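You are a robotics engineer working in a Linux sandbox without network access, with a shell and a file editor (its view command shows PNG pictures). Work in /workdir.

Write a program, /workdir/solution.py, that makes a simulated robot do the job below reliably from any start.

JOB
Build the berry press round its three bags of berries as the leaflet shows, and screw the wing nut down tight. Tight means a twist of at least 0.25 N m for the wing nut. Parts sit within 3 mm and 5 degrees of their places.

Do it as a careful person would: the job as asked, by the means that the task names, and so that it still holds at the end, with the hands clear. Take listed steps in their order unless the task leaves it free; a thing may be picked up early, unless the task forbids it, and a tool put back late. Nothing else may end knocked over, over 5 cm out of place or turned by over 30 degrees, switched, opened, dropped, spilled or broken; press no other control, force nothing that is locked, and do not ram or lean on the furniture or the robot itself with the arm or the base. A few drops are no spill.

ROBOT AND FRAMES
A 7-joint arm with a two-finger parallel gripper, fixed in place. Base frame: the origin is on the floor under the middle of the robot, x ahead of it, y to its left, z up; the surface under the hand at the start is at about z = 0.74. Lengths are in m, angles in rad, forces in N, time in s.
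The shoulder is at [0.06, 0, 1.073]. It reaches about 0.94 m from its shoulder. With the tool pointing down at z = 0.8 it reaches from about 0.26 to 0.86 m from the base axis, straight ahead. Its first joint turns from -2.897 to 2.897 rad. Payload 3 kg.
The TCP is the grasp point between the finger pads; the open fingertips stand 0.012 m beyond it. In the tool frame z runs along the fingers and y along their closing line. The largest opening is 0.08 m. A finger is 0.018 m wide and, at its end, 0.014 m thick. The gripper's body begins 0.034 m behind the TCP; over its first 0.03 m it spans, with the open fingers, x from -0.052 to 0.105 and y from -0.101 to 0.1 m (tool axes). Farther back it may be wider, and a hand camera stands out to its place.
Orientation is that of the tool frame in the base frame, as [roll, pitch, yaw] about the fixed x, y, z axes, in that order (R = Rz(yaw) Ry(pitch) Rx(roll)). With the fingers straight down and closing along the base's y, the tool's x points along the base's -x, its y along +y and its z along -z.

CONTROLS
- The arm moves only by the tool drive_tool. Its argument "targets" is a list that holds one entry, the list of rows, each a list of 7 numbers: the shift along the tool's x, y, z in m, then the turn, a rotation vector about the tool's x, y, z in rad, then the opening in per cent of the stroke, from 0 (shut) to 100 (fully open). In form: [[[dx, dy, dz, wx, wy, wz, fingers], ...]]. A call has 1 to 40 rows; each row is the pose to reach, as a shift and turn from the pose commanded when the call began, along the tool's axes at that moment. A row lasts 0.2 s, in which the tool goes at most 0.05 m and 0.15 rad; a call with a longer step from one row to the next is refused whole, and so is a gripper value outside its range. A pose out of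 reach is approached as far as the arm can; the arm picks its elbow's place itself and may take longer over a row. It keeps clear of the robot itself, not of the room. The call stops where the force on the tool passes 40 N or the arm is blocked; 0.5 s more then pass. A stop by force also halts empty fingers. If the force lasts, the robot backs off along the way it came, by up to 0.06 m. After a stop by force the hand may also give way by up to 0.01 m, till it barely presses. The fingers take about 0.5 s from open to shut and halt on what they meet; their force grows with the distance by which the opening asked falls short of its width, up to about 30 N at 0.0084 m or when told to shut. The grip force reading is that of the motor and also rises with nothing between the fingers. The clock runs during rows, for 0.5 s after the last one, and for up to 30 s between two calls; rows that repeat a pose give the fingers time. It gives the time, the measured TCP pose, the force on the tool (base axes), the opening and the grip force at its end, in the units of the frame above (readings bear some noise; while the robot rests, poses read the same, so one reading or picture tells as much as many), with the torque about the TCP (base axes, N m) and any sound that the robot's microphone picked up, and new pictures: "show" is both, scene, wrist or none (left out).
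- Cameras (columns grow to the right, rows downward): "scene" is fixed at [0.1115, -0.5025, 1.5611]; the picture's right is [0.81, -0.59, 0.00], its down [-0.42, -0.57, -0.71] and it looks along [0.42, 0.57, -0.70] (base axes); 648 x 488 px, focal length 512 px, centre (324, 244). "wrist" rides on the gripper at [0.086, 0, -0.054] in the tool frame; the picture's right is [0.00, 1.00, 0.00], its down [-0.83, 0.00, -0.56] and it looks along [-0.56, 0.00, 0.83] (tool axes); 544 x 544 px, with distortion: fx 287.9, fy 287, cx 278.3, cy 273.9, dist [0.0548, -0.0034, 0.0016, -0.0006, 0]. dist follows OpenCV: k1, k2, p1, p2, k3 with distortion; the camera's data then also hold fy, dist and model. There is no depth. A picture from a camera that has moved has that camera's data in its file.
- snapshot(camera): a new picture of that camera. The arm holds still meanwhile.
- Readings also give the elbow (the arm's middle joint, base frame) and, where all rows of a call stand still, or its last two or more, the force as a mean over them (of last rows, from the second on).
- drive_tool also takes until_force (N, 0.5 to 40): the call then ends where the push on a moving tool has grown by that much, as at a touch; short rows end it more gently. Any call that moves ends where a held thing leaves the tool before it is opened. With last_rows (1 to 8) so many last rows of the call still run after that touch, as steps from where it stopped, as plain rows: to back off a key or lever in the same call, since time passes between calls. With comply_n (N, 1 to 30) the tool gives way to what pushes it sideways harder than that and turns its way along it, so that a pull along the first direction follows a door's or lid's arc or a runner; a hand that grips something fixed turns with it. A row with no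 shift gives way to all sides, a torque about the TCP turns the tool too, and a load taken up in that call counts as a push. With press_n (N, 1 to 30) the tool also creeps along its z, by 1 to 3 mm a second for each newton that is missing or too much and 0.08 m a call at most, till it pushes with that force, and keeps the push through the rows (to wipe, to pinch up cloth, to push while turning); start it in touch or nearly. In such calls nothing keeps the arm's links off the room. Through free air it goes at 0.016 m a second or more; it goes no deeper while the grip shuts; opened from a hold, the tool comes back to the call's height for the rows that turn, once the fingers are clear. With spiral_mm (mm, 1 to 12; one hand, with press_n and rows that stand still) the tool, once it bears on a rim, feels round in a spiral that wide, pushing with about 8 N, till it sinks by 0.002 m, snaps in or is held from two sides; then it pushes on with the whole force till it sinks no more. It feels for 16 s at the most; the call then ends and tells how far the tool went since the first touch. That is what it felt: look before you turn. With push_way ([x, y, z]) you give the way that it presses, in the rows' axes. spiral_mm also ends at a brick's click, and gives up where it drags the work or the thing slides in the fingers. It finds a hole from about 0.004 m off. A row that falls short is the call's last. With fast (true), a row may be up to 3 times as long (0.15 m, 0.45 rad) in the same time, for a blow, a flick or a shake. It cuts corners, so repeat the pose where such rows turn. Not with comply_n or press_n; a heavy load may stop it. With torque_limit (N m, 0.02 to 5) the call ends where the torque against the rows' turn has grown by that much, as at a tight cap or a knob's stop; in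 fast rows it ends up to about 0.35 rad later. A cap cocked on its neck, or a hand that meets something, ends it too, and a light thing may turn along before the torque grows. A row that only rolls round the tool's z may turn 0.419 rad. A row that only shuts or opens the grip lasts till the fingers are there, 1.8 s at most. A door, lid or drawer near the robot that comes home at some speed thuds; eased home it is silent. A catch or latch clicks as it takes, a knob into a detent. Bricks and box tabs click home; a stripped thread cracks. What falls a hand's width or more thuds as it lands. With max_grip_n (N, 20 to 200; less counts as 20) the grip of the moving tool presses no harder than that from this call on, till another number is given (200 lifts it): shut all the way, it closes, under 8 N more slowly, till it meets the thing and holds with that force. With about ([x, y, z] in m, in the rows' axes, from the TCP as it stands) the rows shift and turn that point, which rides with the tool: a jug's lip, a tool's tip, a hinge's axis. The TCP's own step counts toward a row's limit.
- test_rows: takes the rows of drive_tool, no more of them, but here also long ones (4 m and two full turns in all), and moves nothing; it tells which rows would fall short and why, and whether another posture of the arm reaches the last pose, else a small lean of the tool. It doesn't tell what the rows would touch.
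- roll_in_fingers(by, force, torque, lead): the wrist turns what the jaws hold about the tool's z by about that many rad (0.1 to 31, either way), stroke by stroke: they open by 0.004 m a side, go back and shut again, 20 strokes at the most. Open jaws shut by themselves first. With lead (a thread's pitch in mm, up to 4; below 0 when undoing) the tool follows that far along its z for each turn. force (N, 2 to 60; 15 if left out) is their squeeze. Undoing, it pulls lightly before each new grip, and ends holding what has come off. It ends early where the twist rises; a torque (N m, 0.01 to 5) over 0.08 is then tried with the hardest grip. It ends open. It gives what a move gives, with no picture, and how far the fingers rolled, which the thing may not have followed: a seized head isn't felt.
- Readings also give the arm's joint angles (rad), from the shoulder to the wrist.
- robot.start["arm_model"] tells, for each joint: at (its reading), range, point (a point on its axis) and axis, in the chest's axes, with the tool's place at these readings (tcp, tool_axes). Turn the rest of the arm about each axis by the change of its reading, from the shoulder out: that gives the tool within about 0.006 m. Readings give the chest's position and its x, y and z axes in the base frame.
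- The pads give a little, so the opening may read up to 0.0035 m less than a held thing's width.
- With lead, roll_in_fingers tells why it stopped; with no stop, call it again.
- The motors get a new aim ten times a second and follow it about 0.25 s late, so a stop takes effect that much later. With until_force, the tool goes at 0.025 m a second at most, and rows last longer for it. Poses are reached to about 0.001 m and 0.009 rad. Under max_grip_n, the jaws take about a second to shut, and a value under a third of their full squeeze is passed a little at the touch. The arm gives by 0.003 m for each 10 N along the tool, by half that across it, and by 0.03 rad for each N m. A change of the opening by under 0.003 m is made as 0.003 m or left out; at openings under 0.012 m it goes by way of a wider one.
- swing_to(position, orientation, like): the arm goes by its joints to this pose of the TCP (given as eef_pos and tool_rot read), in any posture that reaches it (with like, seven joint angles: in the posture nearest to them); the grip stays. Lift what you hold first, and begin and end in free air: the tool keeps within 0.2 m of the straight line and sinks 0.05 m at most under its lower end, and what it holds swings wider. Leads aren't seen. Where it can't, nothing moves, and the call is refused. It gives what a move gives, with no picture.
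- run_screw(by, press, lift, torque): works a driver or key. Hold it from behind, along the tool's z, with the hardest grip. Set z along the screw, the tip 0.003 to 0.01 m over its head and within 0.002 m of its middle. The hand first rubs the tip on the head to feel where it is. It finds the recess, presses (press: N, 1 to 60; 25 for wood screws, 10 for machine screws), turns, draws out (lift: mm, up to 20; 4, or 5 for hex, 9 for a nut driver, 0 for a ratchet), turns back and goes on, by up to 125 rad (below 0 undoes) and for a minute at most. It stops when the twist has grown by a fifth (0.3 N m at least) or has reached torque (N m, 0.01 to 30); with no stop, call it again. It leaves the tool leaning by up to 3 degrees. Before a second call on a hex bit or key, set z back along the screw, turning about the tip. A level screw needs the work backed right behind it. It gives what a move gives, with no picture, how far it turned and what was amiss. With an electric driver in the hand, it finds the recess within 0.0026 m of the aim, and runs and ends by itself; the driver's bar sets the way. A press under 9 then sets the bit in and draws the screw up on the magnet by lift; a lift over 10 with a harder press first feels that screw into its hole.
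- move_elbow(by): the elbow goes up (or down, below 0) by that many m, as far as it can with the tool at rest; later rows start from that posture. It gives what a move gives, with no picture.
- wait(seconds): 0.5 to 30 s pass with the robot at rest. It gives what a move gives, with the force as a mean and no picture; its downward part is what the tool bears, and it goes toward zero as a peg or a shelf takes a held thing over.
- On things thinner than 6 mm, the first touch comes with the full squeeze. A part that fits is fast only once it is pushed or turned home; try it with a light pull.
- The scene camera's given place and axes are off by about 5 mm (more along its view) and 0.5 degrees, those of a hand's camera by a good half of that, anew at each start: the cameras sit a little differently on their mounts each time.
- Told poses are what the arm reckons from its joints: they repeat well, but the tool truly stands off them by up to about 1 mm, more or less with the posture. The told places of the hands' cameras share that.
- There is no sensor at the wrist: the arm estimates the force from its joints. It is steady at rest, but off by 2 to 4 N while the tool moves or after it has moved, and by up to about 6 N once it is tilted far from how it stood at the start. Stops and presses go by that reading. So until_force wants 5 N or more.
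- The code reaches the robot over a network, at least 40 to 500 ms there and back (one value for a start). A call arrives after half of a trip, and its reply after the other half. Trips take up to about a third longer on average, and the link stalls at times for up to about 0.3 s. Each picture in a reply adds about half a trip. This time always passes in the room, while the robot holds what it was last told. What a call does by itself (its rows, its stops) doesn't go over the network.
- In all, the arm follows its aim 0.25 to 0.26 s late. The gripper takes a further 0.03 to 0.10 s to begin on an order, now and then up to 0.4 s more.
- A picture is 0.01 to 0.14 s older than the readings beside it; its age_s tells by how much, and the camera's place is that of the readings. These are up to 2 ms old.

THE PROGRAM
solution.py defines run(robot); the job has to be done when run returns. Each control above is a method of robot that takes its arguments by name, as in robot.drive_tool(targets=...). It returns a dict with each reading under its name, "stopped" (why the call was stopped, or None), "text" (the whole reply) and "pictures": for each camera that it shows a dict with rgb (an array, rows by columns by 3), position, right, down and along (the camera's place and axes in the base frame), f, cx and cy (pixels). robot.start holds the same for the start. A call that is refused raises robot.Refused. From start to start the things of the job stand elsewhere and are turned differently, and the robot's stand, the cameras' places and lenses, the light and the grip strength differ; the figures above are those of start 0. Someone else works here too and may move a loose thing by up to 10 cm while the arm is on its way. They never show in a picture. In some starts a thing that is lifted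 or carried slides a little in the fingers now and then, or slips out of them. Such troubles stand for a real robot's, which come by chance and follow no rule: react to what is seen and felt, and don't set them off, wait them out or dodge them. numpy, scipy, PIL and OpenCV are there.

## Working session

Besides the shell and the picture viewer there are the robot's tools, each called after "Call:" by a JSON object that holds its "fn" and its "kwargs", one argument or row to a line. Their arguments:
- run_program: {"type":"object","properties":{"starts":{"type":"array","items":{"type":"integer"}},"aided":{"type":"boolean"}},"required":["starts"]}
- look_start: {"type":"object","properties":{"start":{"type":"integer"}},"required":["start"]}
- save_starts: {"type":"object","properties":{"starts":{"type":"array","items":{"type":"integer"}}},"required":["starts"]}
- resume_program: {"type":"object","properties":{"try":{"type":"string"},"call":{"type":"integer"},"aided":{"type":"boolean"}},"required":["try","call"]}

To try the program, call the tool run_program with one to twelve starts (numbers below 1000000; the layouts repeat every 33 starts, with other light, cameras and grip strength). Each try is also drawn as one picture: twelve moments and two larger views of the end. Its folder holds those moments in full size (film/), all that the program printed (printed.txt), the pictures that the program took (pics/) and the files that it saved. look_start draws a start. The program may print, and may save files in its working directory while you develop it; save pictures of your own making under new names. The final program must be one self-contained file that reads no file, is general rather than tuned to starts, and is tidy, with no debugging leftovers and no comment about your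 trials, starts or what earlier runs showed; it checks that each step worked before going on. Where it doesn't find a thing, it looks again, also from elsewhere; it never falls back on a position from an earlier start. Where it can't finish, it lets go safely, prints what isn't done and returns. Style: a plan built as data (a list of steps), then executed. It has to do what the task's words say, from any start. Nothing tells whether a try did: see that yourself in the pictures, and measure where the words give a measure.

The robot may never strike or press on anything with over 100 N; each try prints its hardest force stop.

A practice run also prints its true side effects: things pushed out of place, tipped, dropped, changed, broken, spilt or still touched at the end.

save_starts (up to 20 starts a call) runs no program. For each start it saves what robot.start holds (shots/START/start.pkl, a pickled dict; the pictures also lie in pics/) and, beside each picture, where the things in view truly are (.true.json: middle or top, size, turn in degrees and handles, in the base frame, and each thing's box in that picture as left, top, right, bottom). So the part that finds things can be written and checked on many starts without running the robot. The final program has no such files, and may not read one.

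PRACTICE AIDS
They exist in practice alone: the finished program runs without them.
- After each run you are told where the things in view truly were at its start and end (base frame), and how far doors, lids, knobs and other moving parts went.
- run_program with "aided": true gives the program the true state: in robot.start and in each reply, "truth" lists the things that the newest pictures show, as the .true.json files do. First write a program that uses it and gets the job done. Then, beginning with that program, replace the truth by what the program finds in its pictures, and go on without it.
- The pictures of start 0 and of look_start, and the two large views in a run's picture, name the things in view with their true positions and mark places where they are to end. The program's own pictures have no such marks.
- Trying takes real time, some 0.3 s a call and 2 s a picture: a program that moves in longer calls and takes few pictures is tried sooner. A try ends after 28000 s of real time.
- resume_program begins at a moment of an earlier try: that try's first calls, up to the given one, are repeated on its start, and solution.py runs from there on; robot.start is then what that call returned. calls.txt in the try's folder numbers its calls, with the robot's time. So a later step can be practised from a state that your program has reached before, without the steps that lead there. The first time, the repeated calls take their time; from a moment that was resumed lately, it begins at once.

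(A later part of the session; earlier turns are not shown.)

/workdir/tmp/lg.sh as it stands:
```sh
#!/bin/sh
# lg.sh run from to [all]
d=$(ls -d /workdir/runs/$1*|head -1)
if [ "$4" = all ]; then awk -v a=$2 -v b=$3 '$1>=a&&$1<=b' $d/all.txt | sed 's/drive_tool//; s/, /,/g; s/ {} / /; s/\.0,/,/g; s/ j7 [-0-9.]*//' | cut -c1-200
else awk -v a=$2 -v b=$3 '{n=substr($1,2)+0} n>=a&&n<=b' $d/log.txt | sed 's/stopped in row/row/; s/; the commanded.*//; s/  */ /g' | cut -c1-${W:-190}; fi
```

Call:
{"fn": "run_program", "kwargs": {
  "starts": [9,10,11,12,13,14,15,16,17,18,19,20]
}}

```text
start 9: the program ran to its end; ended at 1102 s after 604 calls; force stops 0; side effects: none; picture: runs/022_start9/film.png
truly, at the start (base frame, m): berry press pan middle [0.643, 0.068, 0.837], turned -97.0 degrees; muslin berry bag middle [0.755, 0.448, 0.783], turned -91.0 degrees; muslin berry bag middle [0.753, 0.358, 0.783], turned -91.0 degrees; muslin berry bag middle [0.752, 0.268, 0.783], turned -91.0 degrees; press stave middle [0.575, 0.461, 0.801], turned -91.0 degrees; press stave middle [0.574, 0.411, 0.801], turned -91.0 degrees; press stave middle [0.573, 0.361, 0.801], turned -91.0 degrees; press stave middle [0.572, 0.311, 0.801], turned -91.0 degrees; press stave middle [0.572, 0.261, 0.801], turned -91.0 degrees; press stave middle [0.66, 0.459, 0.801], turned -91.0 degrees; press stave middle [0.659, 0.41, 0.801], turned -91.0 degrees; press stave middle [0.658, 0.36, 0.801], turned -91.0 degrees; press stave middle [0.657, 0.31, 0.801], turned -91.0 degrees; press stave middle [0.657, 0.26, 0.801], turned -91.0 degrees; basket hoop middle [0.684, -0.197, 0.754], turned -90.0 degrees; pressing board middle [0.524, -0.18, 0.758], turned -90.0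 degrees
truly, at the end (base frame, m): berry press pan middle [0.643, 0.067, 0.837], turned -97.0 degrees; muslin berry bag middle [0.637, 0.038, 0.815], turned -109.0 degrees; muslin berry bag middle [0.645, 0.098, 0.815], turned 32.0 degrees; press stave middle [0.719, 0.098, 0.833], turned -151.0 degrees; press stave middle [0.707, 0.019, 0.834], turned -43.0 degrees; press stave middle [0.628, 0.002, 0.833], turned -115.0 degrees; press stave middle [0.597, 0.032, 0.833], turned -151.0 degrees; press stave middle [0.589, 0.074, 0.833], turned -7.0 degrees; press stave middle [0.608, 0.113, 0.834], turned -43.0 degrees; press stave middle [0.645, 0.134, 0.833], turned -80.0 degrees; press stave middle [0.688, 0.128, 0.833], turned -115.0 degrees; press stave middle [0.727, 0.056, 0.833], turned -7.0 degrees; press stave middle [0.671, -0.003, 0.833], turned -80.0 degrees; basket hoop middle [0.659, 0.064, 0.884], turned -86.0 degrees; pressing board middle [0.659, 0.065, 0.868], turned -97.0 degrees; pressing block middle [0.657, 0.065, 0.897], turned -82.0 degrees
[148 336s] !! stand stave 2 in its socket: the stave does not sit in its place
[168 366s] !! stand stave 2 in its socket: the stave does not sit in its place
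[275 541s] !! stand stave 7 in its socket: the stave does not sit in its place
[293 569s] !! stand stave 7 in its socket: the stave does not sit in its place
[311 598s] !! stand stave 7 in its socket: the stave does not sit in its place
[346 653s] !! stand stave 8 in its socket: the stave does not sit in its place
[366 684s] !! stand stave 8 in its socket: the stave does not sit in its place
[452 828s] !! put the block on the board: the fingers missed the block
[454 831s] !! put the block on the board: the block is not where it was seen
[604 1102s] !! The press is built and the wing nut is tight.
cpu 83

start 10: the program ran to its end; ended at 809 s after 432 calls; force stops 0; side effects: none; picture: runs/022_start10/film.png
truly, at the start (base frame, m): berry press pan middle [0.668, 0.095, 0.837], turned 88.0 degrees; muslin berry bag middle [0.735, 0.504, 0.783], turned -93.0 degrees; muslin berry bag middle [0.729, 0.414, 0.783], turned -93.0 degrees; muslin berry bag middle [0.724, 0.324, 0.783], turned -93.0 degrees; press stave middle [0.556, 0.525, 0.801], turned -93.0 degrees; press stave middle [0.553, 0.475, 0.801], turned -93.0 degrees; press stave middle [0.55, 0.425, 0.801], turned -93.0 degrees; press stave middle [0.547, 0.375, 0.801], turned -93.0 degrees; press stave middle [0.544, 0.325, 0.801], turned -93.0 degrees; press stave middle [0.641, 0.52, 0.801], turned -93.0 degrees; press stave middle [0.638, 0.47, 0.801], turned -93.0 degrees; press stave middle [0.635, 0.42, 0.801], turned -93.0 degrees; press stave middle [0.632, 0.37, 0.801], turned -93.0 degrees; press stave middle [0.629, 0.32, 0.801], turned -93.0 degrees; basket hoop middle [0.691, -0.221, 0.754], turned -106.0 degrees; pressing board middle [0.542, -0.159,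 0.758], turned -106.0 degrees
truly, at the end (base frame, m): berry press pan middle [0.669, 0.095, 0.837], turned 88.0 degrees; muslin berry bag middle [0.669, 0.064, 0.815], turned 28.0 degrees; press stave middle [0.63, 0.03, 0.833], turned -110.0 degrees; press stave middle [0.584, 0.098, 0.833], turned 178.0 degrees; press stave middle [0.678, 0.161, 0.833], turned -110.0 degrees; press stave middle [0.712, 0.134, 0.833], turned -146.0 degrees; press stave middle [0.724, 0.093, 0.833], turned 178.0 degrees; press stave middle [0.709, 0.052, 0.833], turned 142.0 degrees; press stave middle [0.673, 0.028, 0.833], turned -74.0 degrees; press stave middle [0.596, 0.056, 0.833], turned -146.0 degrees; press stave middle [0.6, 0.137, 0.834], turned -38.0 degrees; press stave middle [0.635, 0.162, 0.833], turned -74.0 degrees; basket hoop middle [0.654, 0.095, 0.884], turned -109.0 degrees; pressing board middle [0.654, 0.095, 0.868], turned -92.0 degrees; pressing block middle [0.654, 0.095, 0.897], turned -108.0 degrees; thrust washer middle [0.654, 0.096, 0.915], turned -108.0 degrees
[48 115s] !! stand bag 2 between the ribs: the bag slipped out of the fingers
[432 809s] !! The press is built and the wing nut is tight.
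cpu 36

start 11: the program ran to its end; ended at 603 s after 330 calls; force stops 1, the hardest at 45 N; side effects: none; picture: runs/022_start11/film.png
truly, at the start (base frame, m): berry press pan middle [0.545, 0.151, 0.837], turned -69.0 degrees; muslin berry bag middle [0.673, 0.568, 0.783], turned -87.0 degrees; muslin berry bag middle [0.678, 0.478, 0.783], turned -87.0 degrees; muslin berry bag middle [0.683, 0.388, 0.783], turned -87.0 degrees; press stave middle [0.493, 0.568, 0.801], turned -87.0 degrees; press stave middle [0.496, 0.518, 0.801], turned -87.0 degrees; press stave middle [0.498, 0.468, 0.801], turned -87.0 degrees; press stave middle [0.501, 0.418, 0.801], turned -87.0 degrees; press stave middle [0.504, 0.368, 0.801], turned -87.0 degrees; press stave middle [0.578, 0.572, 0.801], turned -87.0 degrees; press stave middle [0.58, 0.522, 0.801], turned -87.0 degrees; press stave middle [0.583, 0.473, 0.801], turned -87.0 degrees; press stave middle [0.586, 0.423, 0.801], turned -87.0 degrees; press stave middle [0.589, 0.373, 0.801], turned -87.0 degrees; basket hoop middle [0.631, -0.13, 0.754], turned -88.0 degrees; pressing board middle [0.47, -0.118, 0.758], turned -88.0 degrees
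truly, at the end (base frame, m): berry press pan middle [0.545, 0.151, 0.837], turned -69.0 degrees; muslin berry bag middle [0.554, 0.121, 0.815], turned 0.0 degrees; muslin berry bag middle [0.591, 0.169, 0.815], turned -172.0 degrees; press stave middle [0.555, 0.226, 0.833], turned -87.0 degrees; press stave middle [0.624, 0.181, 0.833], turned -159.0 degrees; press stave middle [0.563, 0.086, 0.833], turned -87.0 degrees; press stave middle [0.521, 0.098, 0.833], turned -123.0 degrees; press stave middle [0.494, 0.131, 0.833], turned -159.0 degrees; press stave middle [0.494, 0.173, 0.834], turned -15.0 degrees; press stave middle [0.515, 0.21, 0.833], turned -51.0 degrees; press stave middle [0.597, 0.214, 0.833], turned -123.0 degrees; press stave middle [0.626, 0.138, 0.833], turned -15.0 degrees; press stave middle [0.603, 0.102, 0.833], turned 129.0 degrees; basket hoop middle [0.56, 0.156, 0.884], turned -89.0 degrees; pressing board middle [0.56, 0.156, 0.868], turned -69.0 degrees; pressing block middle [0.559, 0.157, 0.897], turned -87.0 degrees
[90 185s] !! stand stave 2 in its socket: the stave is not where it was seen
[325 591s] !! put the washer on the block: the hand cannot bring the washer to its place
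[325 591s] !! put the washer on the block: the hand cannot bring the washer to its place
[325 591s] !! put the washer on the block: the hand cannot bring the washer to its place
[325 591s] !! put the washer on the block: the hand cannot bring the washer to its place
[330 603s] !! Not done: put the washer on the block; start the wing nut on the spindle; screw the wing nut down tight
cpu 43

start 12: the program ran to its end; ended at 899 s after 418 calls; force stops 1, the hardest at 40 N; side effects: none; picture: runs/022_start12/film.png
truly, at the start (base frame, m): berry press pan middle [0.568, 0.082, 0.837], turned 93.0 degrees; muslin berry bag middle [0.705, 0.489, 0.783], turned -91.0 degrees; muslin berry bag middle [0.704, 0.399, 0.783], turned -91.0 degrees; muslin berry bag middle [0.702, 0.309, 0.783], turned -91.0 degrees; press stave middle [0.525, 0.502, 0.801], turned -91.0 degrees; press stave middle [0.524, 0.452, 0.801], turned -91.0 degrees; press stave middle [0.524, 0.402, 0.801], turned -91.0 degrees; press stave middle [0.523, 0.352, 0.801], turned -91.0 degrees; press stave middle [0.522, 0.302, 0.801], turned -91.0 degrees; press stave middle [0.61, 0.5, 0.801], turned -91.0 degrees; press stave middle [0.609, 0.45, 0.801], turned -91.0 degrees; press stave middle [0.609, 0.4, 0.801], turned -91.0 degrees; press stave middle [0.608, 0.35, 0.801], turned -91.0 degrees; press stave middle [0.607, 0.3, 0.801], turned -91.0 degrees; basket hoop middle [0.649, -0.215, 0.754], turned -97.0 degrees; pressing board middle [0.492, -0.18, 0.758], turned -97.0 degrees
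truly, at the end (base frame, m): berry press pan middle [0.644, 0.055, 0.837], turned 90.0 degrees; muslin berry bag middle [0.645, 0.085, 0.815], turned 179.0 degrees; muslin berry bag middle [0.594, 0.055, 0.815], turned -41.0 degrees; muslin berry bag middle [0.647, 0.025, 0.815], turned 32.0 degrees; press stave middle [0.608, -0.012, 0.833], turned -108.0 degrees; press stave middle [0.608, 0.121, 0.833], turned -72.0 degrees; press stave middle [0.686, 0.096, 0.833], turned -144.0 degrees; press stave middle [0.699, 0.055, 0.833], turned -180.0 degrees; press stave middle [0.574, 0.095, 0.834], turned 144.0 degrees; press stave middle [0.686, 0.014, 0.833], turned -36.0 degrees; press stave middle [0.651, -0.011, 0.833], turned -72.0 degrees; press stave middle [0.573, 0.014, 0.833], turned -144.0 degrees; press stave middle [0.559, 0.055, 0.833], turned -180.0 degrees; press stave middle [0.651, 0.121, 0.833], turned -108.0 degrees; basket hoop middle [0.63, 0.055, 0.884], turned -98.0 degrees; pressing board middle [0.629, 0.055, 0.868], turned -90.0 degrees
[136 307s] !! stand stave 5 in its socket: the stave is not where it was seen
[418 899s] !! The press is built and the wing nut is tight.
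cpu 46

start 13: the program ran to its end; ended at 704 s after 408 calls; force stops 0; side effects: none; picture: runs/022_start13/film.png
truly, at the start (base frame, m): berry press pan middle [0.532, 0.157, 0.837], turned -7.0 degrees; muslin berry bag middle [0.71, 0.545, 0.783], turned -90.0 degrees; muslin berry bag middle [0.71, 0.455, 0.783], turned -90.0 degrees; muslin berry bag middle [0.71, 0.365, 0.783], turned -90.0 degrees; press stave middle [0.53, 0.555, 0.801], turned -90.0 degrees; press stave middle [0.53, 0.505, 0.801], turned -90.0 degrees; press stave middle [0.53, 0.455, 0.801], turned -90.0 degrees; press stave middle [0.53, 0.405, 0.801], turned -90.0 degrees; press stave middle [0.53, 0.355, 0.801], turned -90.0 degrees; press stave middle [0.615, 0.555, 0.801], turned -90.0 degrees; press stave middle [0.615, 0.505, 0.801], turned -90.0 degrees; press stave middle [0.615, 0.455, 0.801], turned -90.0 degrees; press stave middle [0.615, 0.405, 0.801], turned -90.0 degrees; press stave middle [0.615, 0.355, 0.801], turned -90.0 degrees; basket hoop middle [0.632, -0.106, 0.754], turned -80.0 degrees; pressing board middle [0.471, -0.117, 0.758], turned -80.0 degrees
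truly, at the end (base frame, m): berry press pan middle [0.532, 0.157, 0.837], turned -7.0 degrees; muslin berry bag middle [0.536, 0.207, 0.815], turned -127.0 degrees; muslin berry bag middle [0.502, 0.159, 0.815], turned -37.0 degrees; press stave middle [0.471, 0.202, 0.833], turned -25.0 degrees; press stave middle [0.542, 0.241, 0.833], turned -97.0 degrees; press stave middle [0.597, 0.143, 0.833], turned 154.0 degrees; press stave middle [0.567, 0.111, 0.833], turned -61.0 degrees; press stave middle [0.525, 0.103, 0.833], turned -97.0 degrees; press stave middle [0.486, 0.122, 0.833], turned -133.0 degrees; press stave middle [0.465, 0.159, 0.833], turned -169.0 degrees; press stave middle [0.5, 0.233, 0.833], turned -61.0 degrees; press stave middle [0.581, 0.222, 0.834], turned -133.0 degrees; press stave middle [0.602, 0.185, 0.833], turned -169.0 degrees; basket hoop middle [0.535, 0.172, 0.884], turned -78.0 degrees; pressing board middle [0.534, 0.172, 0.868], turned -7.0 degrees; pressing block middle [0.534, 0.173, 0.897], turned -77.0 degrees
[408 704s] !! The press is built and the wing nut is tight.
cpu 35

start 14: the program ran to its end; ended at 758 s after 439 calls; force stops 0; side effects: none; picture: runs/022_start14/film.png
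truly, at the start (base frame, m): berry press pan middle [0.552, 0.139, 0.837], turned -78.0 degrees; muslin berry bag middle [0.698, 0.531, 0.783], turned -95.0 degrees; muslin berry bag middle [0.69, 0.442, 0.783], turned -95.0 degrees; muslin berry bag middle [0.682, 0.352, 0.783], turned -95.0 degrees; press stave middle [0.52, 0.557, 0.801], turned -95.0 degrees; press stave middle [0.515, 0.507, 0.801], turned -95.0 degrees; press stave middle [0.511, 0.457, 0.801], turned -95.0 degrees; press stave middle [0.507, 0.408, 0.801], turned -95.0 degrees; press stave middle [0.502, 0.358, 0.801], turned -95.0 degrees; press stave middle [0.605, 0.55, 0.801], turned -95.0 degrees; press stave middle [0.6, 0.5, 0.801], turned -95.0 degrees; press stave middle [0.596, 0.45, 0.801], turned -95.0 degrees; press stave middle [0.591, 0.4, 0.801], turned -95.0 degrees; press stave middle [0.587, 0.35, 0.801], turned -95.0 degrees; basket hoop middle [0.632, -0.148, 0.754], turned -80.0 degrees; pressing board middle [0.471, -0.159, 0.758], turned -80.0 degrees
truly, at the end (base frame, m): berry press pan middle [0.552, 0.139, 0.837], turned -78.0 degrees; muslin berry bag middle [0.556, 0.11, 0.815], turned -3.0 degrees; muslin berry bag middle [0.544, 0.168, 0.815], turned -22.0 degrees; press stave middle [0.574, 0.212, 0.833], turned -96.0 degrees; press stave middle [0.635, 0.158, 0.833], turned -168.0 degrees; press stave middle [0.602, 0.082, 0.833], turned 120.0 degrees; press stave middle [0.52, 0.09, 0.833], turned -132.0 degrees; press stave middle [0.499, 0.128, 0.833], turned -168.0 degrees; press stave middle [0.505, 0.17, 0.834], turned -24.0 degrees; press stave middle [0.532, 0.203, 0.833], turned -60.0 degrees; press stave middle [0.614, 0.195, 0.833],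 turned -132.0 degrees; press stave middle [0.631, 0.115, 0.833], turned -24.0 degrees; press stave middle [0.56, 0.073, 0.833], turned -96.0 degrees; basket hoop middle [0.568, 0.142, 0.884], turned -79.0 degrees; pressing board middle [0.568, 0.143, 0.868], turned -78.0 degrees; pressing block middle [0.567, 0.143, 0.897], turned -77.0 degrees
[439 758s] !! The press is built and the wing nut is tight.
cpu 36

start 15: the program ran to its end; ended at 2230 s after 646 calls; force stops 0; side effects: none; picture: runs/022_start15/film.png
truly, at the start (base frame, m): berry press pan middle [0.667, 0.044, 0.837], turned 73.0 degrees; muslin berry bag middle [0.796, 0.459, 0.783], turned -91.0 degrees; muslin berry bag middle [0.795, 0.369, 0.783], turned -91.0 degrees; muslin berry bag middle [0.793, 0.279, 0.783], turned -91.0 degrees; press stave middle [0.617, 0.472, 0.801], turned -91.0 degrees; press stave middle [0.616, 0.422, 0.801], turned -91.0 degrees; press stave middle [0.615, 0.372, 0.801], turned -91.0 degrees; press stave middle [0.614, 0.322, 0.801], turned -91.0 degrees; press stave middle [0.613, 0.272, 0.801], turned -91.0 degrees; press stave middle [0.702, 0.471, 0.801], turned -91.0 degrees; press stave middle [0.701, 0.421, 0.801], turned -91.0 degrees; press stave middle [0.7, 0.371, 0.801], turned -91.0 degrees; press stave middle [0.699, 0.321, 0.801], turned -91.0 degrees; press stave middle [0.698, 0.271, 0.801], turned -91.0 degrees; basket hoop middle [0.753, -0.242, 0.754], turned -92.0 degrees; pressing board middle [0.594, -0.219, 0.758], turned -92.0 degrees
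truly, at the end (base frame, m): berry press pan middle [0.667, 0.044, 0.837], turned 73.0 degrees; muslin berry bag middle [0.795, 0.369, 0.783], turned -91.0 degrees; muslin berry bag middle [0.793, 0.279, 0.783], turned -91.0 degrees; press stave middle [0.615, 0.372, 0.801], turned -91.0 degrees; press stave middle [0.614, 0.322, 0.801], turned -91.0 degrees; press stave middle [0.613, 0.272, 0.801], turned -91.0 degrees; press stave middle [0.702, 0.471, 0.801], turned -91.0 degrees; press stave middle [0.701, 0.421, 0.801], turned -91.0 degrees; press stave middle [0.7, 0.371, 0.801], turned -91.0 degrees; press stave middle [0.699, 0.321, 0.801], turned -91.0 degrees; press stave middle [0.698, 0.271, 0.801], turned -91.0 degrees; basket hoop middle [0.753, -0.242, 0.754], turned -92.0 degrees; pressing board middle [0.594, -0.219, 0.758], turned -92.0 degrees; pressing block middle [0.754, -0.379, 0.759], turned -92.0 degrees; thrust washer middle [0.669, -0.379, 0.755], turned -92.0 degrees; wing nut middle [0.585, -0.355, 0.76], turned -92.0 degrees
[262 899s] !! measure the pan and the camera: the views of the pan do not agree
[502 1737s] !! measure the pan and the camera: the views of the pan do not agree
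(pose, PAN_MARKS[:, :3]), [(PAN, pose), *others])], pose, view.sharp)
                     ~~~~~~~~~~~^^^^^^^^^^^^^^^^^^^^^^^^^^^^^^^^^^^^^^^^^^^^^^^^^^^^^^^^^^^^^^^^^^^^^^^^^^^^^^^^^^^^^^^^^^^^^^^^
  File "solution.py", line 349, in scores
    return (sample(field, uv) * doubled(way)).sum(-1).sum(-1) / max(len(edges), 1)
            ~~~~~~^^^^^^^^^^^
  File "solution.py", line 264, in sample
    out = cv2.remap(image, flat, None, cv2.INTER_LINEAR).reshape(flat.shape[0] * 512, -1)[:uv.size // 2]
          ~~~~~~~~~^^^^^^^^^^^^^^^^^^^^^^^^^^^^^^^^^^^^^
cv2.error: OpenCV(4.12.0) /io/opencv/modules/imgproc/src/imgwarp.cpp:1703: error: (-215:Assertion failed) !_map1.empty() in function 'remap'


cpu 1092

start 16: the program ran to its end; ended at 872 s after 417 calls; force stops 0; side effects: none; picture: runs/022_start16/film.png
truly, at the start (base frame, m): berry press pan middle [0.577, 0.023, 0.837], turned -93.0 degrees; muslin berry bag middle [0.686, 0.442, 0.783], turned -96.0 degrees; muslin berry bag middle [0.677, 0.353, 0.783], turned -96.0 degrees; muslin berry bag middle [0.667, 0.263, 0.783], turned -96.0 degrees; press stave middle [0.508, 0.472, 0.801], turned -96.0 degrees; press stave middle [0.503, 0.422, 0.801], turned -96.0 degrees; press stave middle [0.498, 0.373, 0.801], turned -96.0 degrees; press stave middle [0.492, 0.323, 0.801], turned -96.0 degrees; press stave middle [0.487, 0.273, 0.801], turned -96.0 degrees; press stave middle [0.593, 0.463, 0.801], turned -96.0 degrees; press stave middle [0.588, 0.413, 0.801], turned -96.0 degrees; press stave middle [0.582, 0.363, 0.801], turned -96.0 degrees; press stave middle [0.577, 0.314, 0.801], turned -96.0 degrees; press stave middle [0.571, 0.264, 0.801], turned -96.0 degrees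; basket hoop middle [0.655, -0.243, 0.754], turned -88.0 degrees; pressing board middle [0.494, -0.231, 0.758], turned -88.0 degrees
truly, at the end (base frame, m): berry press pan middle [0.577, 0.023, 0.837], turned -93.0 degrees; muslin berry bag middle [0.575, -0.008, 0.815], turned -129.0 degrees; press stave middle [0.618, 0.087, 0.833], turned -111.0 degrees; press stave middle [0.662, 0.019, 0.833], turned 177.0 degrees; press stave middle [0.611, -0.045, 0.833], turned 105.0 degrees; press stave middle [0.534, -0.016, 0.833], turned -146.0 degrees; press stave middle [0.523, 0.026, 0.833], turned 177.0 degrees; press stave middle [0.54, 0.065, 0.834], turned -39.0 degrees; press stave middle [0.575, 0.089, 0.833], turned -75.0 degrees; press stave middle [0.651, 0.06, 0.833], turned -147.0 degrees; press stave middle [0.647, -0.021, 0.833], turned -39.0 degrees; press stave middle [0.567, -0.043, 0.833], turned -111.0 degrees; basket hoop middle [0.593, 0.022, 0.884], turned -90.0 degrees; pressing board middle [0.593, 0.022, 0.868], turned -93.0 degrees; pressing block middle [0.592, 0.023, 0.897], turned -91.0 degrees; thrust washer middle [0.592, 0.022, 0.915], turned -90.0 degrees
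[417 872s] !! The press is built and the wing nut is tight.
cpu 36

start 17: the program ran to its end; ended at 1158 s after 335 calls; force stops 0; side effects: none; picture: runs/022_start17/film.png
truly, at the start (base frame, m): berry press pan middle [0.494, 0.173, 0.837], turned -92.0 degrees; muslin berry bag middle [0.704, 0.578, 0.783], turned -96.0 degrees; muslin berry bag middle [0.694, 0.489, 0.783], turned -96.0 degrees; muslin berry bag middle [0.684, 0.399, 0.783], turned -96.0 degrees; press stave middle [0.526, 0.608, 0.801], turned -96.0 degrees; press stave middle [0.52, 0.558, 0.801], turned -96.0 degrees; press stave middle [0.515, 0.508, 0.801], turned -96.0 degrees; press stave middle [0.51, 0.458, 0.801], turned -96.0 degrees; press stave middle [0.504, 0.409, 0.801], turned -96.0 degrees; press stave middle [0.61, 0.598, 0.801], turned -96.0 degrees; press stave middle [0.605, 0.549, 0.801], turned -96.0 degrees; press stave middle [0.6, 0.499, 0.801], turned -96.0 degrees; press stave middle [0.594, 0.449, 0.801], turned -96.0 degrees; press stave middle [0.589, 0.4, 0.801], turned -96.0 degrees; basket hoop middle [0.629, -0.106, 0.754], turned -91.0 degrees; pressing board middle [0.469, -0.087, 0.758], turned -91.0 degrees
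truly, at the end (base frame, m): berry press pan middle [0.494, 0.173, 0.837], turned -92.0 degrees; muslin berry bag middle [0.704, 0.578, 0.783], turned -96.0 degrees; muslin berry bag middle [0.694, 0.489, 0.783], turned -96.0 degrees; press stave middle [0.526, 0.608, 0.801], turned -96.0 degrees; press stave middle [0.52, 0.558, 0.801], turned -96.0 degrees; press stave middle [0.515, 0.508, 0.801], turned -96.0 degrees; press stave middle [0.51, 0.458, 0.801], turned -96.0 degrees; press stave middle [0.61, 0.598, 0.801], turned -96.0 degrees; press stave middle [0.605, 0.549, 0.801], turned -96.0 degrees; press stave middle [0.6, 0.499, 0.801], turned -96.0 degrees; press stave middle [0.594, 0.449, 0.801], turned -96.0 degrees; press stave middle [0.589, 0.4, 0.801], turned -96.0 degrees; basket hoop middle [0.629, -0.106, 0.754], turned -91.0 degrees; pressing board middle [0.469, -0.087, 0.758], turned -91.0 degrees; pressing block middle [0.634, -0.243, 0.759], turned -91.0 degrees; thrust washer middle [0.549, -0.245, 0.755], turned -91.0 degrees
[88 300s] !! measure the pan and the camera: the views of the pan do not agree
[170 587s] !! measure the pan and the camera: the views of the pan do not agree
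[252 868s] !! measure the pan and the camera: the views of the pan do not agree
[334 1148s] !! measure the pan and the camera: the views of the pan do not agree
[335 1158s] !! Not done: measure the pan and the camera; stand bag 1 between the ribs; stand bag 2 between the ribs; stand bag 3 between the ribs; stand stave 1 in its so
cpu 430

start 18: the program ran to its end; ended at 140 s after 71 calls; force stops 0; side effects: none; picture: runs/022_start18/film.png
truly, at the start (base frame, m): berry press pan middle [0.543, 0.138, 0.837], turned -81.0 degrees; muslin berry bag middle [0.696, 0.521, 0.783], turned -95.0 degrees; muslin berry bag middle [0.688, 0.432, 0.783], turned -95.0 degrees; muslin berry bag middle [0.68, 0.342, 0.783], turned -95.0 degrees; press stave middle [0.517, 0.547, 0.801], turned -95.0 degrees; press stave middle [0.513, 0.498, 0.801], turned -95.0 degrees; press stave middle [0.509, 0.448, 0.801], turned -95.0 degrees; press stave middle [0.504, 0.398, 0.801], turned -95.0 degrees; press stave middle [0.5, 0.348, 0.801], turned -95.0 degrees; press stave middle [0.602, 0.54, 0.801], turned -95.0 degrees; press stave middle [0.598, 0.49, 0.801], turned -95.0 degrees; press stave middle [0.593, 0.44, 0.801], turned -95.0 degrees; press stave middle [0.589, 0.39, 0.801], turned -95.0 degrees; press stave middle [0.584, 0.341, 0.801], turned -95.0 degrees; basket hoop middle [0.631, -0.142, 0.754], turned -84.0 degrees; pressing board middle [0.47, -0.143, 0.758], turned -84.0 degrees
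truly, at the end (base frame, m): berry press pan middle [0.543, 0.138, 0.837], turned -81.0 degrees; muslin berry bag middle [0.546, 0.108, 0.815], turned -76.0 degrees; muslin berry bag middle [0.688, 0.432, 0.783], turned -95.0 degrees; muslin berry bag middle [0.68, 0.342, 0.783], turned -95.0 degrees; press stave middle [0.518, 0.547, 0.801], turned -95.0 degrees; press stave middle [0.513, 0.498, 0.801], turned -95.0 degrees; press stave middle [0.509, 0.448, 0.801], turned -95.0 degrees; press stave middle [0.504, 0.398, 0.801], turned -95.0 degrees; press stave middle [0.5, 0.348, 0.801], turned -95.0 degrees; press stave middle [0.602, 0.54, 0.801], turned -95.0 degrees; press stave middle [0.598, 0.49, 0.801], turned -95.0 degrees; press stave middle [0.593, 0.44, 0.801], turned -95.0 degrees; press stave middle [0.589, 0.39, 0.801], turned -95.0 degrees; press stave middle [0.584, 0.341, 0.801], turned -95.0 degrees; basket hoop middle [0.631, -0.142, 0.754], turned -84.0 degrees; pressing board middle [0.47, -0.143, 0.758], turned -84.0 degrees
[43 103s] !! stand bag 2 between the ribs: the fingers missed the bag
[52 115s] !! stand bag 2 between the ribs: the fingers missed the bag
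[61 127s] !! stand bag 2 between the ribs: the fingers missed the bag
[70 139s] !! stand bag 2 between the ribs: the fingers missed the bag
[71 140s] !! Not done: stand bag 2 between the ribs; stand bag 3 between the ribs; stand stave 1 in its socket; stand stave 2 in its socket; stand stave 3 in its socket; 
cpu 17

start 19: the program ran to its end; ended at 811 s after 465 calls; force stops 0; side effects: none; picture: runs/022_start19/film.png
truly, at the start (base frame, m): berry press pan middle [0.613, 0.211, 0.837], turned 104.0 degrees; muslin berry bag middle [0.71, 0.595, 0.783], turned -90.0 degrees; muslin berry bag middle [0.71, 0.505, 0.783], turned -90.0 degrees; muslin berry bag middle [0.71, 0.415, 0.783], turned -90.0 degrees; press stave middle [0.53, 0.605, 0.801], turned -90.0 degrees; press stave middle [0.53, 0.555, 0.801], turned -90.0 degrees; press stave middle [0.53, 0.505, 0.801], turned -90.0 degrees; press stave middle [0.53, 0.455, 0.801], turned -90.0 degrees; press stave middle [0.53, 0.405, 0.801], turned -90.0 degrees; press stave middle [0.615, 0.605, 0.801], turned -90.0 degrees; press stave middle [0.615, 0.555, 0.801], turned -90.0 degrees; press stave middle [0.615, 0.505, 0.801], turned -90.0 degrees; press stave middle [0.615, 0.455, 0.801], turned -90.0 degrees; press stave middle [0.615, 0.405, 0.801], turned -90.0 degrees; basket hoop middle [0.621, -0.093, 0.754], turned -92.0 degrees; pressing board middle [0.462, -0.071, 0.758], turned -92.0 degrees
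truly, at the end (base frame, m): berry press pan middle [0.613, 0.211, 0.837], turned 104.0 degrees; muslin berry bag middle [0.607, 0.242, 0.815], turned 164.0 degrees; muslin berry bag middle [0.565, 0.198, 0.815], turned -26.0 degrees; press stave middle [0.594, 0.138, 0.833], turned -94.0 degrees; press stave middle [0.531, 0.19, 0.833], turned -165.0 degrees; press stave middle [0.561, 0.266, 0.833], turned -58.0 degrees; press stave middle [0.643, 0.261, 0.833], turned -129.0 degrees; press stave middle [0.666, 0.225, 0.833], turned -166.0 degrees; press stave middle [0.663, 0.182, 0.833], turned 158.0 degrees; press stave middle [0.636, 0.149, 0.833], turned -58.0 degrees; press stave middle [0.554, 0.153, 0.833], turned -130.0 degrees; press stave middle [0.535, 0.232, 0.834], turned -22.0 degrees; press stave middle [0.603, 0.277, 0.833], turned -94.0 degrees; basket hoop middle [0.599, 0.207, 0.884], turned -85.0 degrees; pressing board middle [0.599, 0.207, 0.868], turned -76.0 degrees; pressing block middle [0.599, 0.207, 0.897], turned -88.0 degrees
[257 481s] !! put the hoop over the staves: the hoop slipped out of the fingers
[465 811s] !! The press is built and the wing nut is tight.
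cpu 47

start 20: the program ran to its end; ended at 972 s after 457 calls; force stops 1, the hardest at 40 N; side effects: none; picture: runs/022_start20/film.png
truly, at the start (base frame, m): berry press pan middle [0.588, 0.207, 0.837], turned 4.0 degrees; muslin berry bag middle [0.702, 0.592, 0.783], turned -92.0 degrees; muslin berry bag middle [0.698, 0.502, 0.783], turned -92.0 degrees; muslin berry bag middle [0.695, 0.413, 0.783], turned -92.0 degrees; press stave middle [0.522, 0.609, 0.801], turned -92.0 degrees; press stave middle [0.52, 0.559, 0.801], turned -92.0 degrees; press stave middle [0.518, 0.509, 0.801], turned -92.0 degrees; press stave middle [0.517, 0.459, 0.801], turned -92.0 degrees; press stave middle [0.515, 0.409, 0.801], turned -92.0 degrees; press stave middle [0.607, 0.606, 0.801], turned -92.0 degrees; press stave middle [0.605, 0.556, 0.801], turned -92.0 degrees; press stave middle [0.603, 0.506, 0.801], turned -92.0 degrees; press stave middle [0.601, 0.456, 0.801], turned -92.0 degrees; press stave middle [0.6, 0.406, 0.801], turned -92.0 degrees; basket hoop middle [0.625, -0.08, 0.754], turned -83.0 degrees; pressing board middle [0.464, -0.082, 0.758], turned -83.0 degrees
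truly, at the end (base frame, m): berry press pan middle [0.588, 0.207, 0.837], turned 4.0 degrees; muslin berry bag middle [0.584, 0.256, 0.815], turned -108.0 degrees; muslin berry bag middle [0.559, 0.203, 0.815], turned -28.0 degrees; press stave middle [0.52, 0.239, 0.833], turned -14.0 degrees; press stave middle [0.583, 0.291, 0.833], turned -86.0 degrees; press stave middle [0.652, 0.247, 0.833], turned -158.0 degrees; press stave middle [0.631, 0.17, 0.834], turned 130.0 degrees; press stave middle [0.592, 0.152, 0.833], turned -86.0 degrees; press stave middle [0.55, 0.162, 0.833], turned -122.0 degrees; press stave middle [0.523, 0.196, 0.833], turned -158.0 degrees; press stave middle [0.543, 0.276, 0.833], turned -50.0 degrees; press stave middle [0.625, 0.281, 0.833], turned -122.0 degrees; press stave middle [0.655, 0.205, 0.833], turned -14.0 degrees; basket hoop middle [0.588, 0.223, 0.884], turned -80.0 degrees; pressing board middle [0.587, 0.222, 0.868], turned 4.0 degrees; pressing block middle [0.587, 0.222, 0.897], turned -79.0 degrees
[304 651s] !! put the washer on the block: the washer is not where it was seen
[457 972s] !! The press is built and the wing nut is tight.
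cpu 75
```

```bash
cd /workdir; W=150 tmp/lg.sh 022_start18 0 53 | grep -v "track pan"; tmp/lg.sh 022_start18 36 43 all; echo; W=150 tmp/lg.sh 022_start11 312 326
```

```text
[0 0s] STEP find the pan and the parts
[6 14s] stock True pan (556.8 139.4 740.0 y-171.4 t0.2) trays ['(565.3 -193.7 740.0 y7.1 t0.0)', '(581.4 442.4 740.0 y-5.3 t0.0)'] ['hoop(629 -141 744
[6 14s] STEP measure the pan and the camera
[16 47s] mount [ 87. -1. -55.9] pan (557.3 141.0 739.0 y-171.5 t0.0)
[16 47s] STEP stand bag 1 between the ribs
[19 58s] close True bag (695.1 522.2 743.0 y-0.0 t0.0) hand (693.5 520.1 882.9 y9.9 t17.1)
[26 71s] track bag held 0.66 n 126 [ 1.5 -0.1 -0.7] [-0.2 -0.7 -0.1]
[26 71s] held (-19.8 0.1 65.6 y10.5 t17.7)
[31 79s] stop {'until_force': 9.0} [0.5455, 0.108, 0.8449] F [1.1, -0.1, 0.6] T [0.15, 0.18, 0.02] gap 0.0453 row 11: touch
[31 82s] in (0.2 -0.6 1.4 y0.5 t0.2) F [1.1, -0.1, 0.6]
[34 86s] track bag 0.66 n 136 [ 0.3 -1. 0. ] [ 0. -0. -0.]
[34 86s] STEP stand bag 2 between the ribs
[36 89s] close True bag (687.2 432.0 743.0 y0.0 t0.0) hand (678.7 414.9 906.5 y20.6 t13.2)
[41 93s] stop {'until_force': 10} [0.679, 0.4148, 0.8288] F [0.1, 0.0, 0.9] T [0.2, 0.16, 0.04] gap 0.0683 row 34: touch
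[43 103s] !! stand bag 2 between the ribs: the fingers missed the bag
[45 105s] close True bag (687.8 432.8 743.0 y0.0 t0.0) hand (653.4 363.1 881.4 y20.1 t13.7)
[50 109s] stop {'until_force': 10} [0.6787, 0.4145, 0.8289] F [1.4, 0.7, 0.6] T [0.14, 0.21, 0.04] gap 0.0683 row 12: touch
[52 115s] !! stand bag 2 between the ribs: the fingers missed the bag
37 90.5  n5 last[-2.2,-12.9,70.9,-0.2,-0.2,0.6,85.6] -> [678.7,415,904.1] rpy[0.1,-13.3,-159.8] F[0.6,-0.8,0.3] T[0.17,0.19,0.12] gap 0.0683 
38 91.3  n4 last[13.5,-13.1,3.1,0,0,0,85.6] -> [678.6,415,904.1] rpy[0.1,-13.3,-159.8] F[0.6,-0.9,0.2] T[0.17,0.2,0.12] gap 0.0683 
39 92.1  n4 last[13.6,-13,3.1,0,0,0,85.6] -> [678.6,415,904.1] rpy[0.1,-13.3,-159.8] F[0.7,-0.8,0.2] T[0.17,0.21,0.12] gap 0.0683 
40 93.0  n4 last[13.6,-13,3.1,0,0,0,85.6] -> [678.6,415,904.1] rpy[0.1,-13.3,-159.8] F[0.6,-0.9,0.2] T[0.17,0.2,0.13] gap 0.0683 
41 100.4  n37 last[-20.7,0,89.7,0,-0,0,85.6] {'until_force': 10} -> [679,414.8,828.8] rpy[0.8,-13.7,-159.9] F[0.1,0,0.9] T[0.2,0.16,0.04] gap 0.0683 stopped in row 34: the force on the tool changed by
42 101.5  n2 last[0,0,0,0,0,0,85.6] -> [679.1,414.8,829.1] rpy[0.7,-13.7,-159.9] F[0.6,-0.1,0.4] T[0.2,0.15,0.03] gap 0.0683 
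43 102.9  n4 last[11.2,0,-48.7,0,0,0,85.6] -> [678.6,414.1,879.0] rpy[0.7,-13.7,-159.9] F[1.6,-1,0.6] T[0.24,0.24,0.06] gap 0.0683 

[313 572s] stop {'until_force': 9.0} [0.5591, 0.1583, 0.9356] F [-0.3, -0.7, 1.2] T [0.0, 0.17, 0.24] gap 0.0381 row 8: touch
[316 577s] track washer held 0.65 n 58 [ 2.2 -0. -1.6] [-0.3 -3.4 -0. ]
[316 577s] held (2.4 0.2 4.6 y-70.1 t5.1)
[316 577s] track pan 0.77 n 145 [-0.3 0. 0. ] [-0. -0. 0.1]
[321 584s] track washer held 0.67 n 58 [ 0.7 -0.2 -0.6] [-0.2 0.3 -0. ]
[321 584s] held (3.2 -0.1 4.0 y-70.1 t4.9)
[321 584s] track pan 0.80 n 131 [ 0.3 -0.2 0. ] [-0. -0. -0.]
[325 591s] !! put the washer on the block: the hand cannot bring the washer to its place
[325 591s] !! put the washer on the block: the hand cannot bring the washer to its place
[325 591s] !! put the washer on the block: the hand cannot bring the washer to its place
[325 591s] !! put the washer on the block: the hand cannot bring the washer to its place
[325 591s] STEP let go
```

```bash
cd /workdir; W=150 tmp/lg.sh 022_start17 0 50 | head -40; echo;  W=150 tmp/lg.sh 022_start15 0 50 | head -30; cat tmp/cal1.py
```

```text
[0 0s] STEP find the pan and the parts
[6 14s] track pan 0.75 n 568 [-0. -0.2 -0.2] [-0.1 -0. 0. ]
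[6 14s] track pan 0.15 n 551 [ 0.1 -0.7 -0.1] [-0.1 0.1 0.1]
[6 14s] track pan 0.83 n 705 [-0. -0.1 -0. ] [-0.1 0. 0. ]
[6 14s] track pan 0.21 n 713 [-0.2 0.8 1.1] [ 0.1 0.1 -0.3]
[6 14s] track pan 0.21 n 715 [ 0.4 0.1 -0. ] [0.1 0.1 0. ]
[6 14s] track pan 0.15 n 722 [0.1 0.1 0. ] [-0.1 -0.1 -0.2]
[6 14s] stock True pan (507.8 169.4 740.0 y177.7 t0.4) trays ['(555.0 -152.0 740.0 y-0.8 t0.0)', '(588.7 493.1 740.0 y-6.3 t0.0)'] ['washer(547 -246 7
[6 14s] STEP measure the pan and the camera
[8 29s] track pan 0.16 n 674 [-0.1 0.1 0. ] [-0. 0. -0.2]
[8 29s] track pan 0.22 n 706 [-0.1 -0. 1. ] [ 0.1 0.1 -0.1]
[8 29s] track pan 0.19 n 709 [-0.2 -0.1 -0.1] [-0. 0. 0.2]
[14 39s] track pan 0.74 n 570 [-0. -0.2 -0.2] [-0.1 -0. 0. ]
[14 39s] track pan 0.29 n 570 [0.6 0.4 0.8] [-0. -0.1 0.4]
[14 39s] track pan 0.20 n 566 [ 5.8 -7.3 8.1] [-0. 0. 0.5]
[14 39s] track pan 0.16 n 566 [ 6.1 -6.9 3.3] [ 0. -0.1 -0.6]
[14 39s] track pan 0.83 n 705 [ 0.1 -0.1 0.1] [-0.1 -0.1 0. ]
[14 39s] track pan 0.25 n 715 [ 5.4 4.3 -9.6] [0. 0. 0.8]
[14 39s] track pan 0.23 n 714 [-0.9 0.4 -0.7] [ 0. 0. -0.1]
[14 39s] track pan 0.14 n 721 [ 0.1 -0.1 -0.5] [ 0.1 -0.2 0.6]
[14 39s] stock True pan (508.1 169.2 740.0 y177.7 t0.5) trays ['(554.5 -152.5 740.0 y-0.9 t0.0)', '(588.8 496.5 740.0 y-6.3 t0.0)'] ['washer(546 -247 
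[16 53s] track pan 0.19 n 699 [-0.1 0. 0.3] [0.2 0.1 0.3]
[16 53s] track pan 0.17 n 696 [-0. 0.4 -1.1] [ 0.1 -0.1 0.1]
[16 53s] track pan 0.20 n 696 [0.2 0.3 0.2] [ 0. -0.1 0.5]
[22 65s] track pan 0.74 n 571 [-0. -0.1 -0.1] [-0.1 -0. 0. ]
[22 65s] track pan 0.15 n 551 [-0.2 -0.8 -0.4] [-0.1 0. 0.1]
[22 65s] track pan 0.19 n 557 [ 6.9 -6.2 8.4] [ 0.1 0.1 -1.6]
[22 65s] track pan 0.83 n 705 [ 0. -0.1 0. ] [-0.1 -0. 0. ]
[22 65s] track pan 0.26 n 713 [ 6.9 4.1 -9. ] [-0.1 -0.1 1.2]
[22 65s] track pan 0.19 n 712 [-0.7 -0.1 -1.4] [-0. -0. -0.5]
[22 65s] track pan 0.15 n 698 [-0.6 -0. 0.3] [ 0. -0. -0.2]
[22 65s] stock True pan (508.2 169.4 740.0 y177.6 t0.4) trays ['(554.5 -152.7 740.0 y-0.8 t0.0)', '(588.0 493.2 740.0 y-6.4 t0.0)'] ['washer(546 -247 
[24 82s] track pan 0.18 n 724 [-0.5 0.6 0.2] [ 0.2 0. -0. ]
[24 82s] track pan 0.18 n 725 [-0.3 0. 0.4] [-0.1 -0. -0.1]
[24 82s] track pan 0.13 n 726 [ 0. 0. -1.1] [0. 0.1 0.1]
[30 96s] track pan 0.74 n 571 [-0. -0.2 -0.2] [-0.1 -0. 0. ]
[30 96s] track pan 0.15 n 551 [-1.1 -0.7 -1.4] [0. 0. 0.1]
[30 96s] track pan 0.82 n 705 [-0. -0.1 -0. ] [-0.1 0. 0. ]
[30 96s] track pan 0.14 n 720 [0.8 0.6 0.8] [-0. -0. -0.]
[30 96s] track pan 0.22 n 715 [-0.9 0.5 -1.4] [0.1 0.1 0.1]

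[0 0s] STEP find the pan and the parts
[6 14s] track pan 0.78 n 728 [-0. -0. -0.] [-0. 0. -0.]
[6 14s] track pan 0.15 n 713 [ 1. -0.3 -1.8] [ 0. -0. 0.3]
[6 14s] track pan 0.11 n 553 [ 0.3 0.1 -0.9] [0.1 0. 0.2]
[6 14s] track pan 0.08 n 578 [ 0.3 -0.1 -0.9] [ 0. -0. -0.1]
[6 14s] track pan 0.79 n 707 [ 0. -0. -0.] [-0. -0. -0.]
[6 14s] track pan 0.30 n 677 [ 0.1 0.2 -0. ] [ 0. -0. -0.1]
[6 14s] track pan 0.17 n 694 [-0.2 0.2 -0.3] [0.1 0. 0.1]
[6 14s] track pan 0.20 n 689 [ 0.3 0.3 -1.1] [-0.1 0. 0.3]
[6 14s] stock False pan (651.1 46.9 740.0 y-16.9 t0.3) trays ['(686.2 -284.1 740.0 y-2.2 t0.0)', '(690.1 363.9 740.0 y-0.9 t0.0)'] ['washer(669 -380 7
[22 51s] stock True pan (651.1 46.9 740.0 y-16.9 t0.3) trays ['(686.2 -284.1 740.0 y-2.2 t0.0)', '(690.1 363.9 740.0 y-0.9 t0.0)'] ['washer(669 -380 7
[22 51s] STEP measure the pan and the camera
[24 86s] track pan 0.17 n 694 [ 0.1 -0.1 -1. ] [ 0.1 -0.1 0.7]
[24 86s] track pan 0.11 n 675 [ 0.3 0.1 -0.3] [ 0. -0. 0.3]
[24 86s] track pan 0.13 n 707 [0.5 0.2 0.2] [-0.1 -0.3 -0.1]
[30 96s] track pan 0.79 n 707 [ 0. -0. -0.] [-0. 0. -0.]
[30 96s] track pan 0.16 n 698 [ 0. 0.1 -0.2] [0.1 0. 0.1]
[30 96s] track pan 0.20 n 695 [ 0.2 -0.1 0. ] [ 0. -0.1 -0.1]
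[30 96s] track pan 0.16 n 686 [-5.5 -6.2 1.9] [ 0. -0. 0.2]
[30 96s] track pan 0.78 n 728 [-0. -0. -0.1] [-0. 0. -0.]
[30 96s] track pan 0.10 n 546 [-0.4 0.6 0.7] [0.1 0. 0.3]
[30 96s] track pan 0.10 n 571 [ 0.2 -0.3 -1.1] [ 0. -0. -0.]
[30 96s] stock False pan (651.3 47.3 740.0 y-17.0 t0.2) trays ['(685.9 -283.8 740.0 y-2.3 t0.0)', '(691.7 365.5 740.0 y0.0 t0.0)'] ['washer(668 -379 7
[46 134s] stock True pan (651.3 47.3 740.0 y-17.0 t0.2) trays ['(685.9 -283.8 740.0 y-2.3 t0.0)', '(691.7 365.5 740.0 y0.0 t0.0)'] ['washer(668 -379 7
[48 167s] track pan 0.28 n 704 [ 0.4 0. -0.2] [ 0. -0.1 0.3]
[48 167s] track pan 0.19 n 699 [-0.2 0.1 0.3] [ 0.1 0. -0. ]
[48 167s] track pan 0.17 n 691 [-0.1 0.2 -0.1] [ 0.1 -0. 0. ]
 File "solution.py", line 1353, in run
 _run(rob)
 ~~~~^^^^^
import sys; sys.argv=sys.argv[:1]+sys.argv[1:]
exec(open('/workdir/tmp/ov.py').read().split("if __name__")[0])
def xy(p): return '(%.1f %.1f %.1f y%.1f t%.1f)'%(*(p[:3,3]*1000),yaw_of(p)/DEG,math.acos(min(1,abs(p[2,2])))/DEG)
run=sys.argv[1]
d=glob.glob('/workdir/runs/%s*'%run)[0]
V=pickle.load(open(d+'/views.pkl','rb'))
k=next(i for i,v in enumerate(V) if not np.allclose(v['mount'],V[0]['mount']))
ns=[v['n'] for v in V[k-5:k]]; print(ns)
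views=[];poses=[]
for n in ns:
    v,st=load(run,n); f=sightings(v,PAN,TABLE,st['pan'][:3,3],0.15,[],3,ROUGHLY_RESTING); print(n,'%.2f'%f[0][0],xy(f[0][1]),v.focal,v.centre,v.dist); views.append(v); poses.append(f[0][1])
m0=views[0].mount
m,pan=calibrate(views,poses,m0); dm=inverse(m0)@m
print(np.round(m[:3,3]*1000,1),np.round(dm[:3,3]*1000,1),np.round(Rotation.from_matrix(dm[:3,:3]).as_rotvec()/DEG,2),xy(pan))
ims=[]
for v in views:
    p,s=refine(v,PAN,pan,[],RESTING); p2,s2=refine(v,PAN,pan,[],ROUGHLY_RESTING); print('%.2f'%s,xy(p),'%.2f'%s2,xy(p2)); ims.append(draw(v,[(PAN,pan)]))
sheet(ims,'/workdir/tmp/m.png',3,0.6)
```

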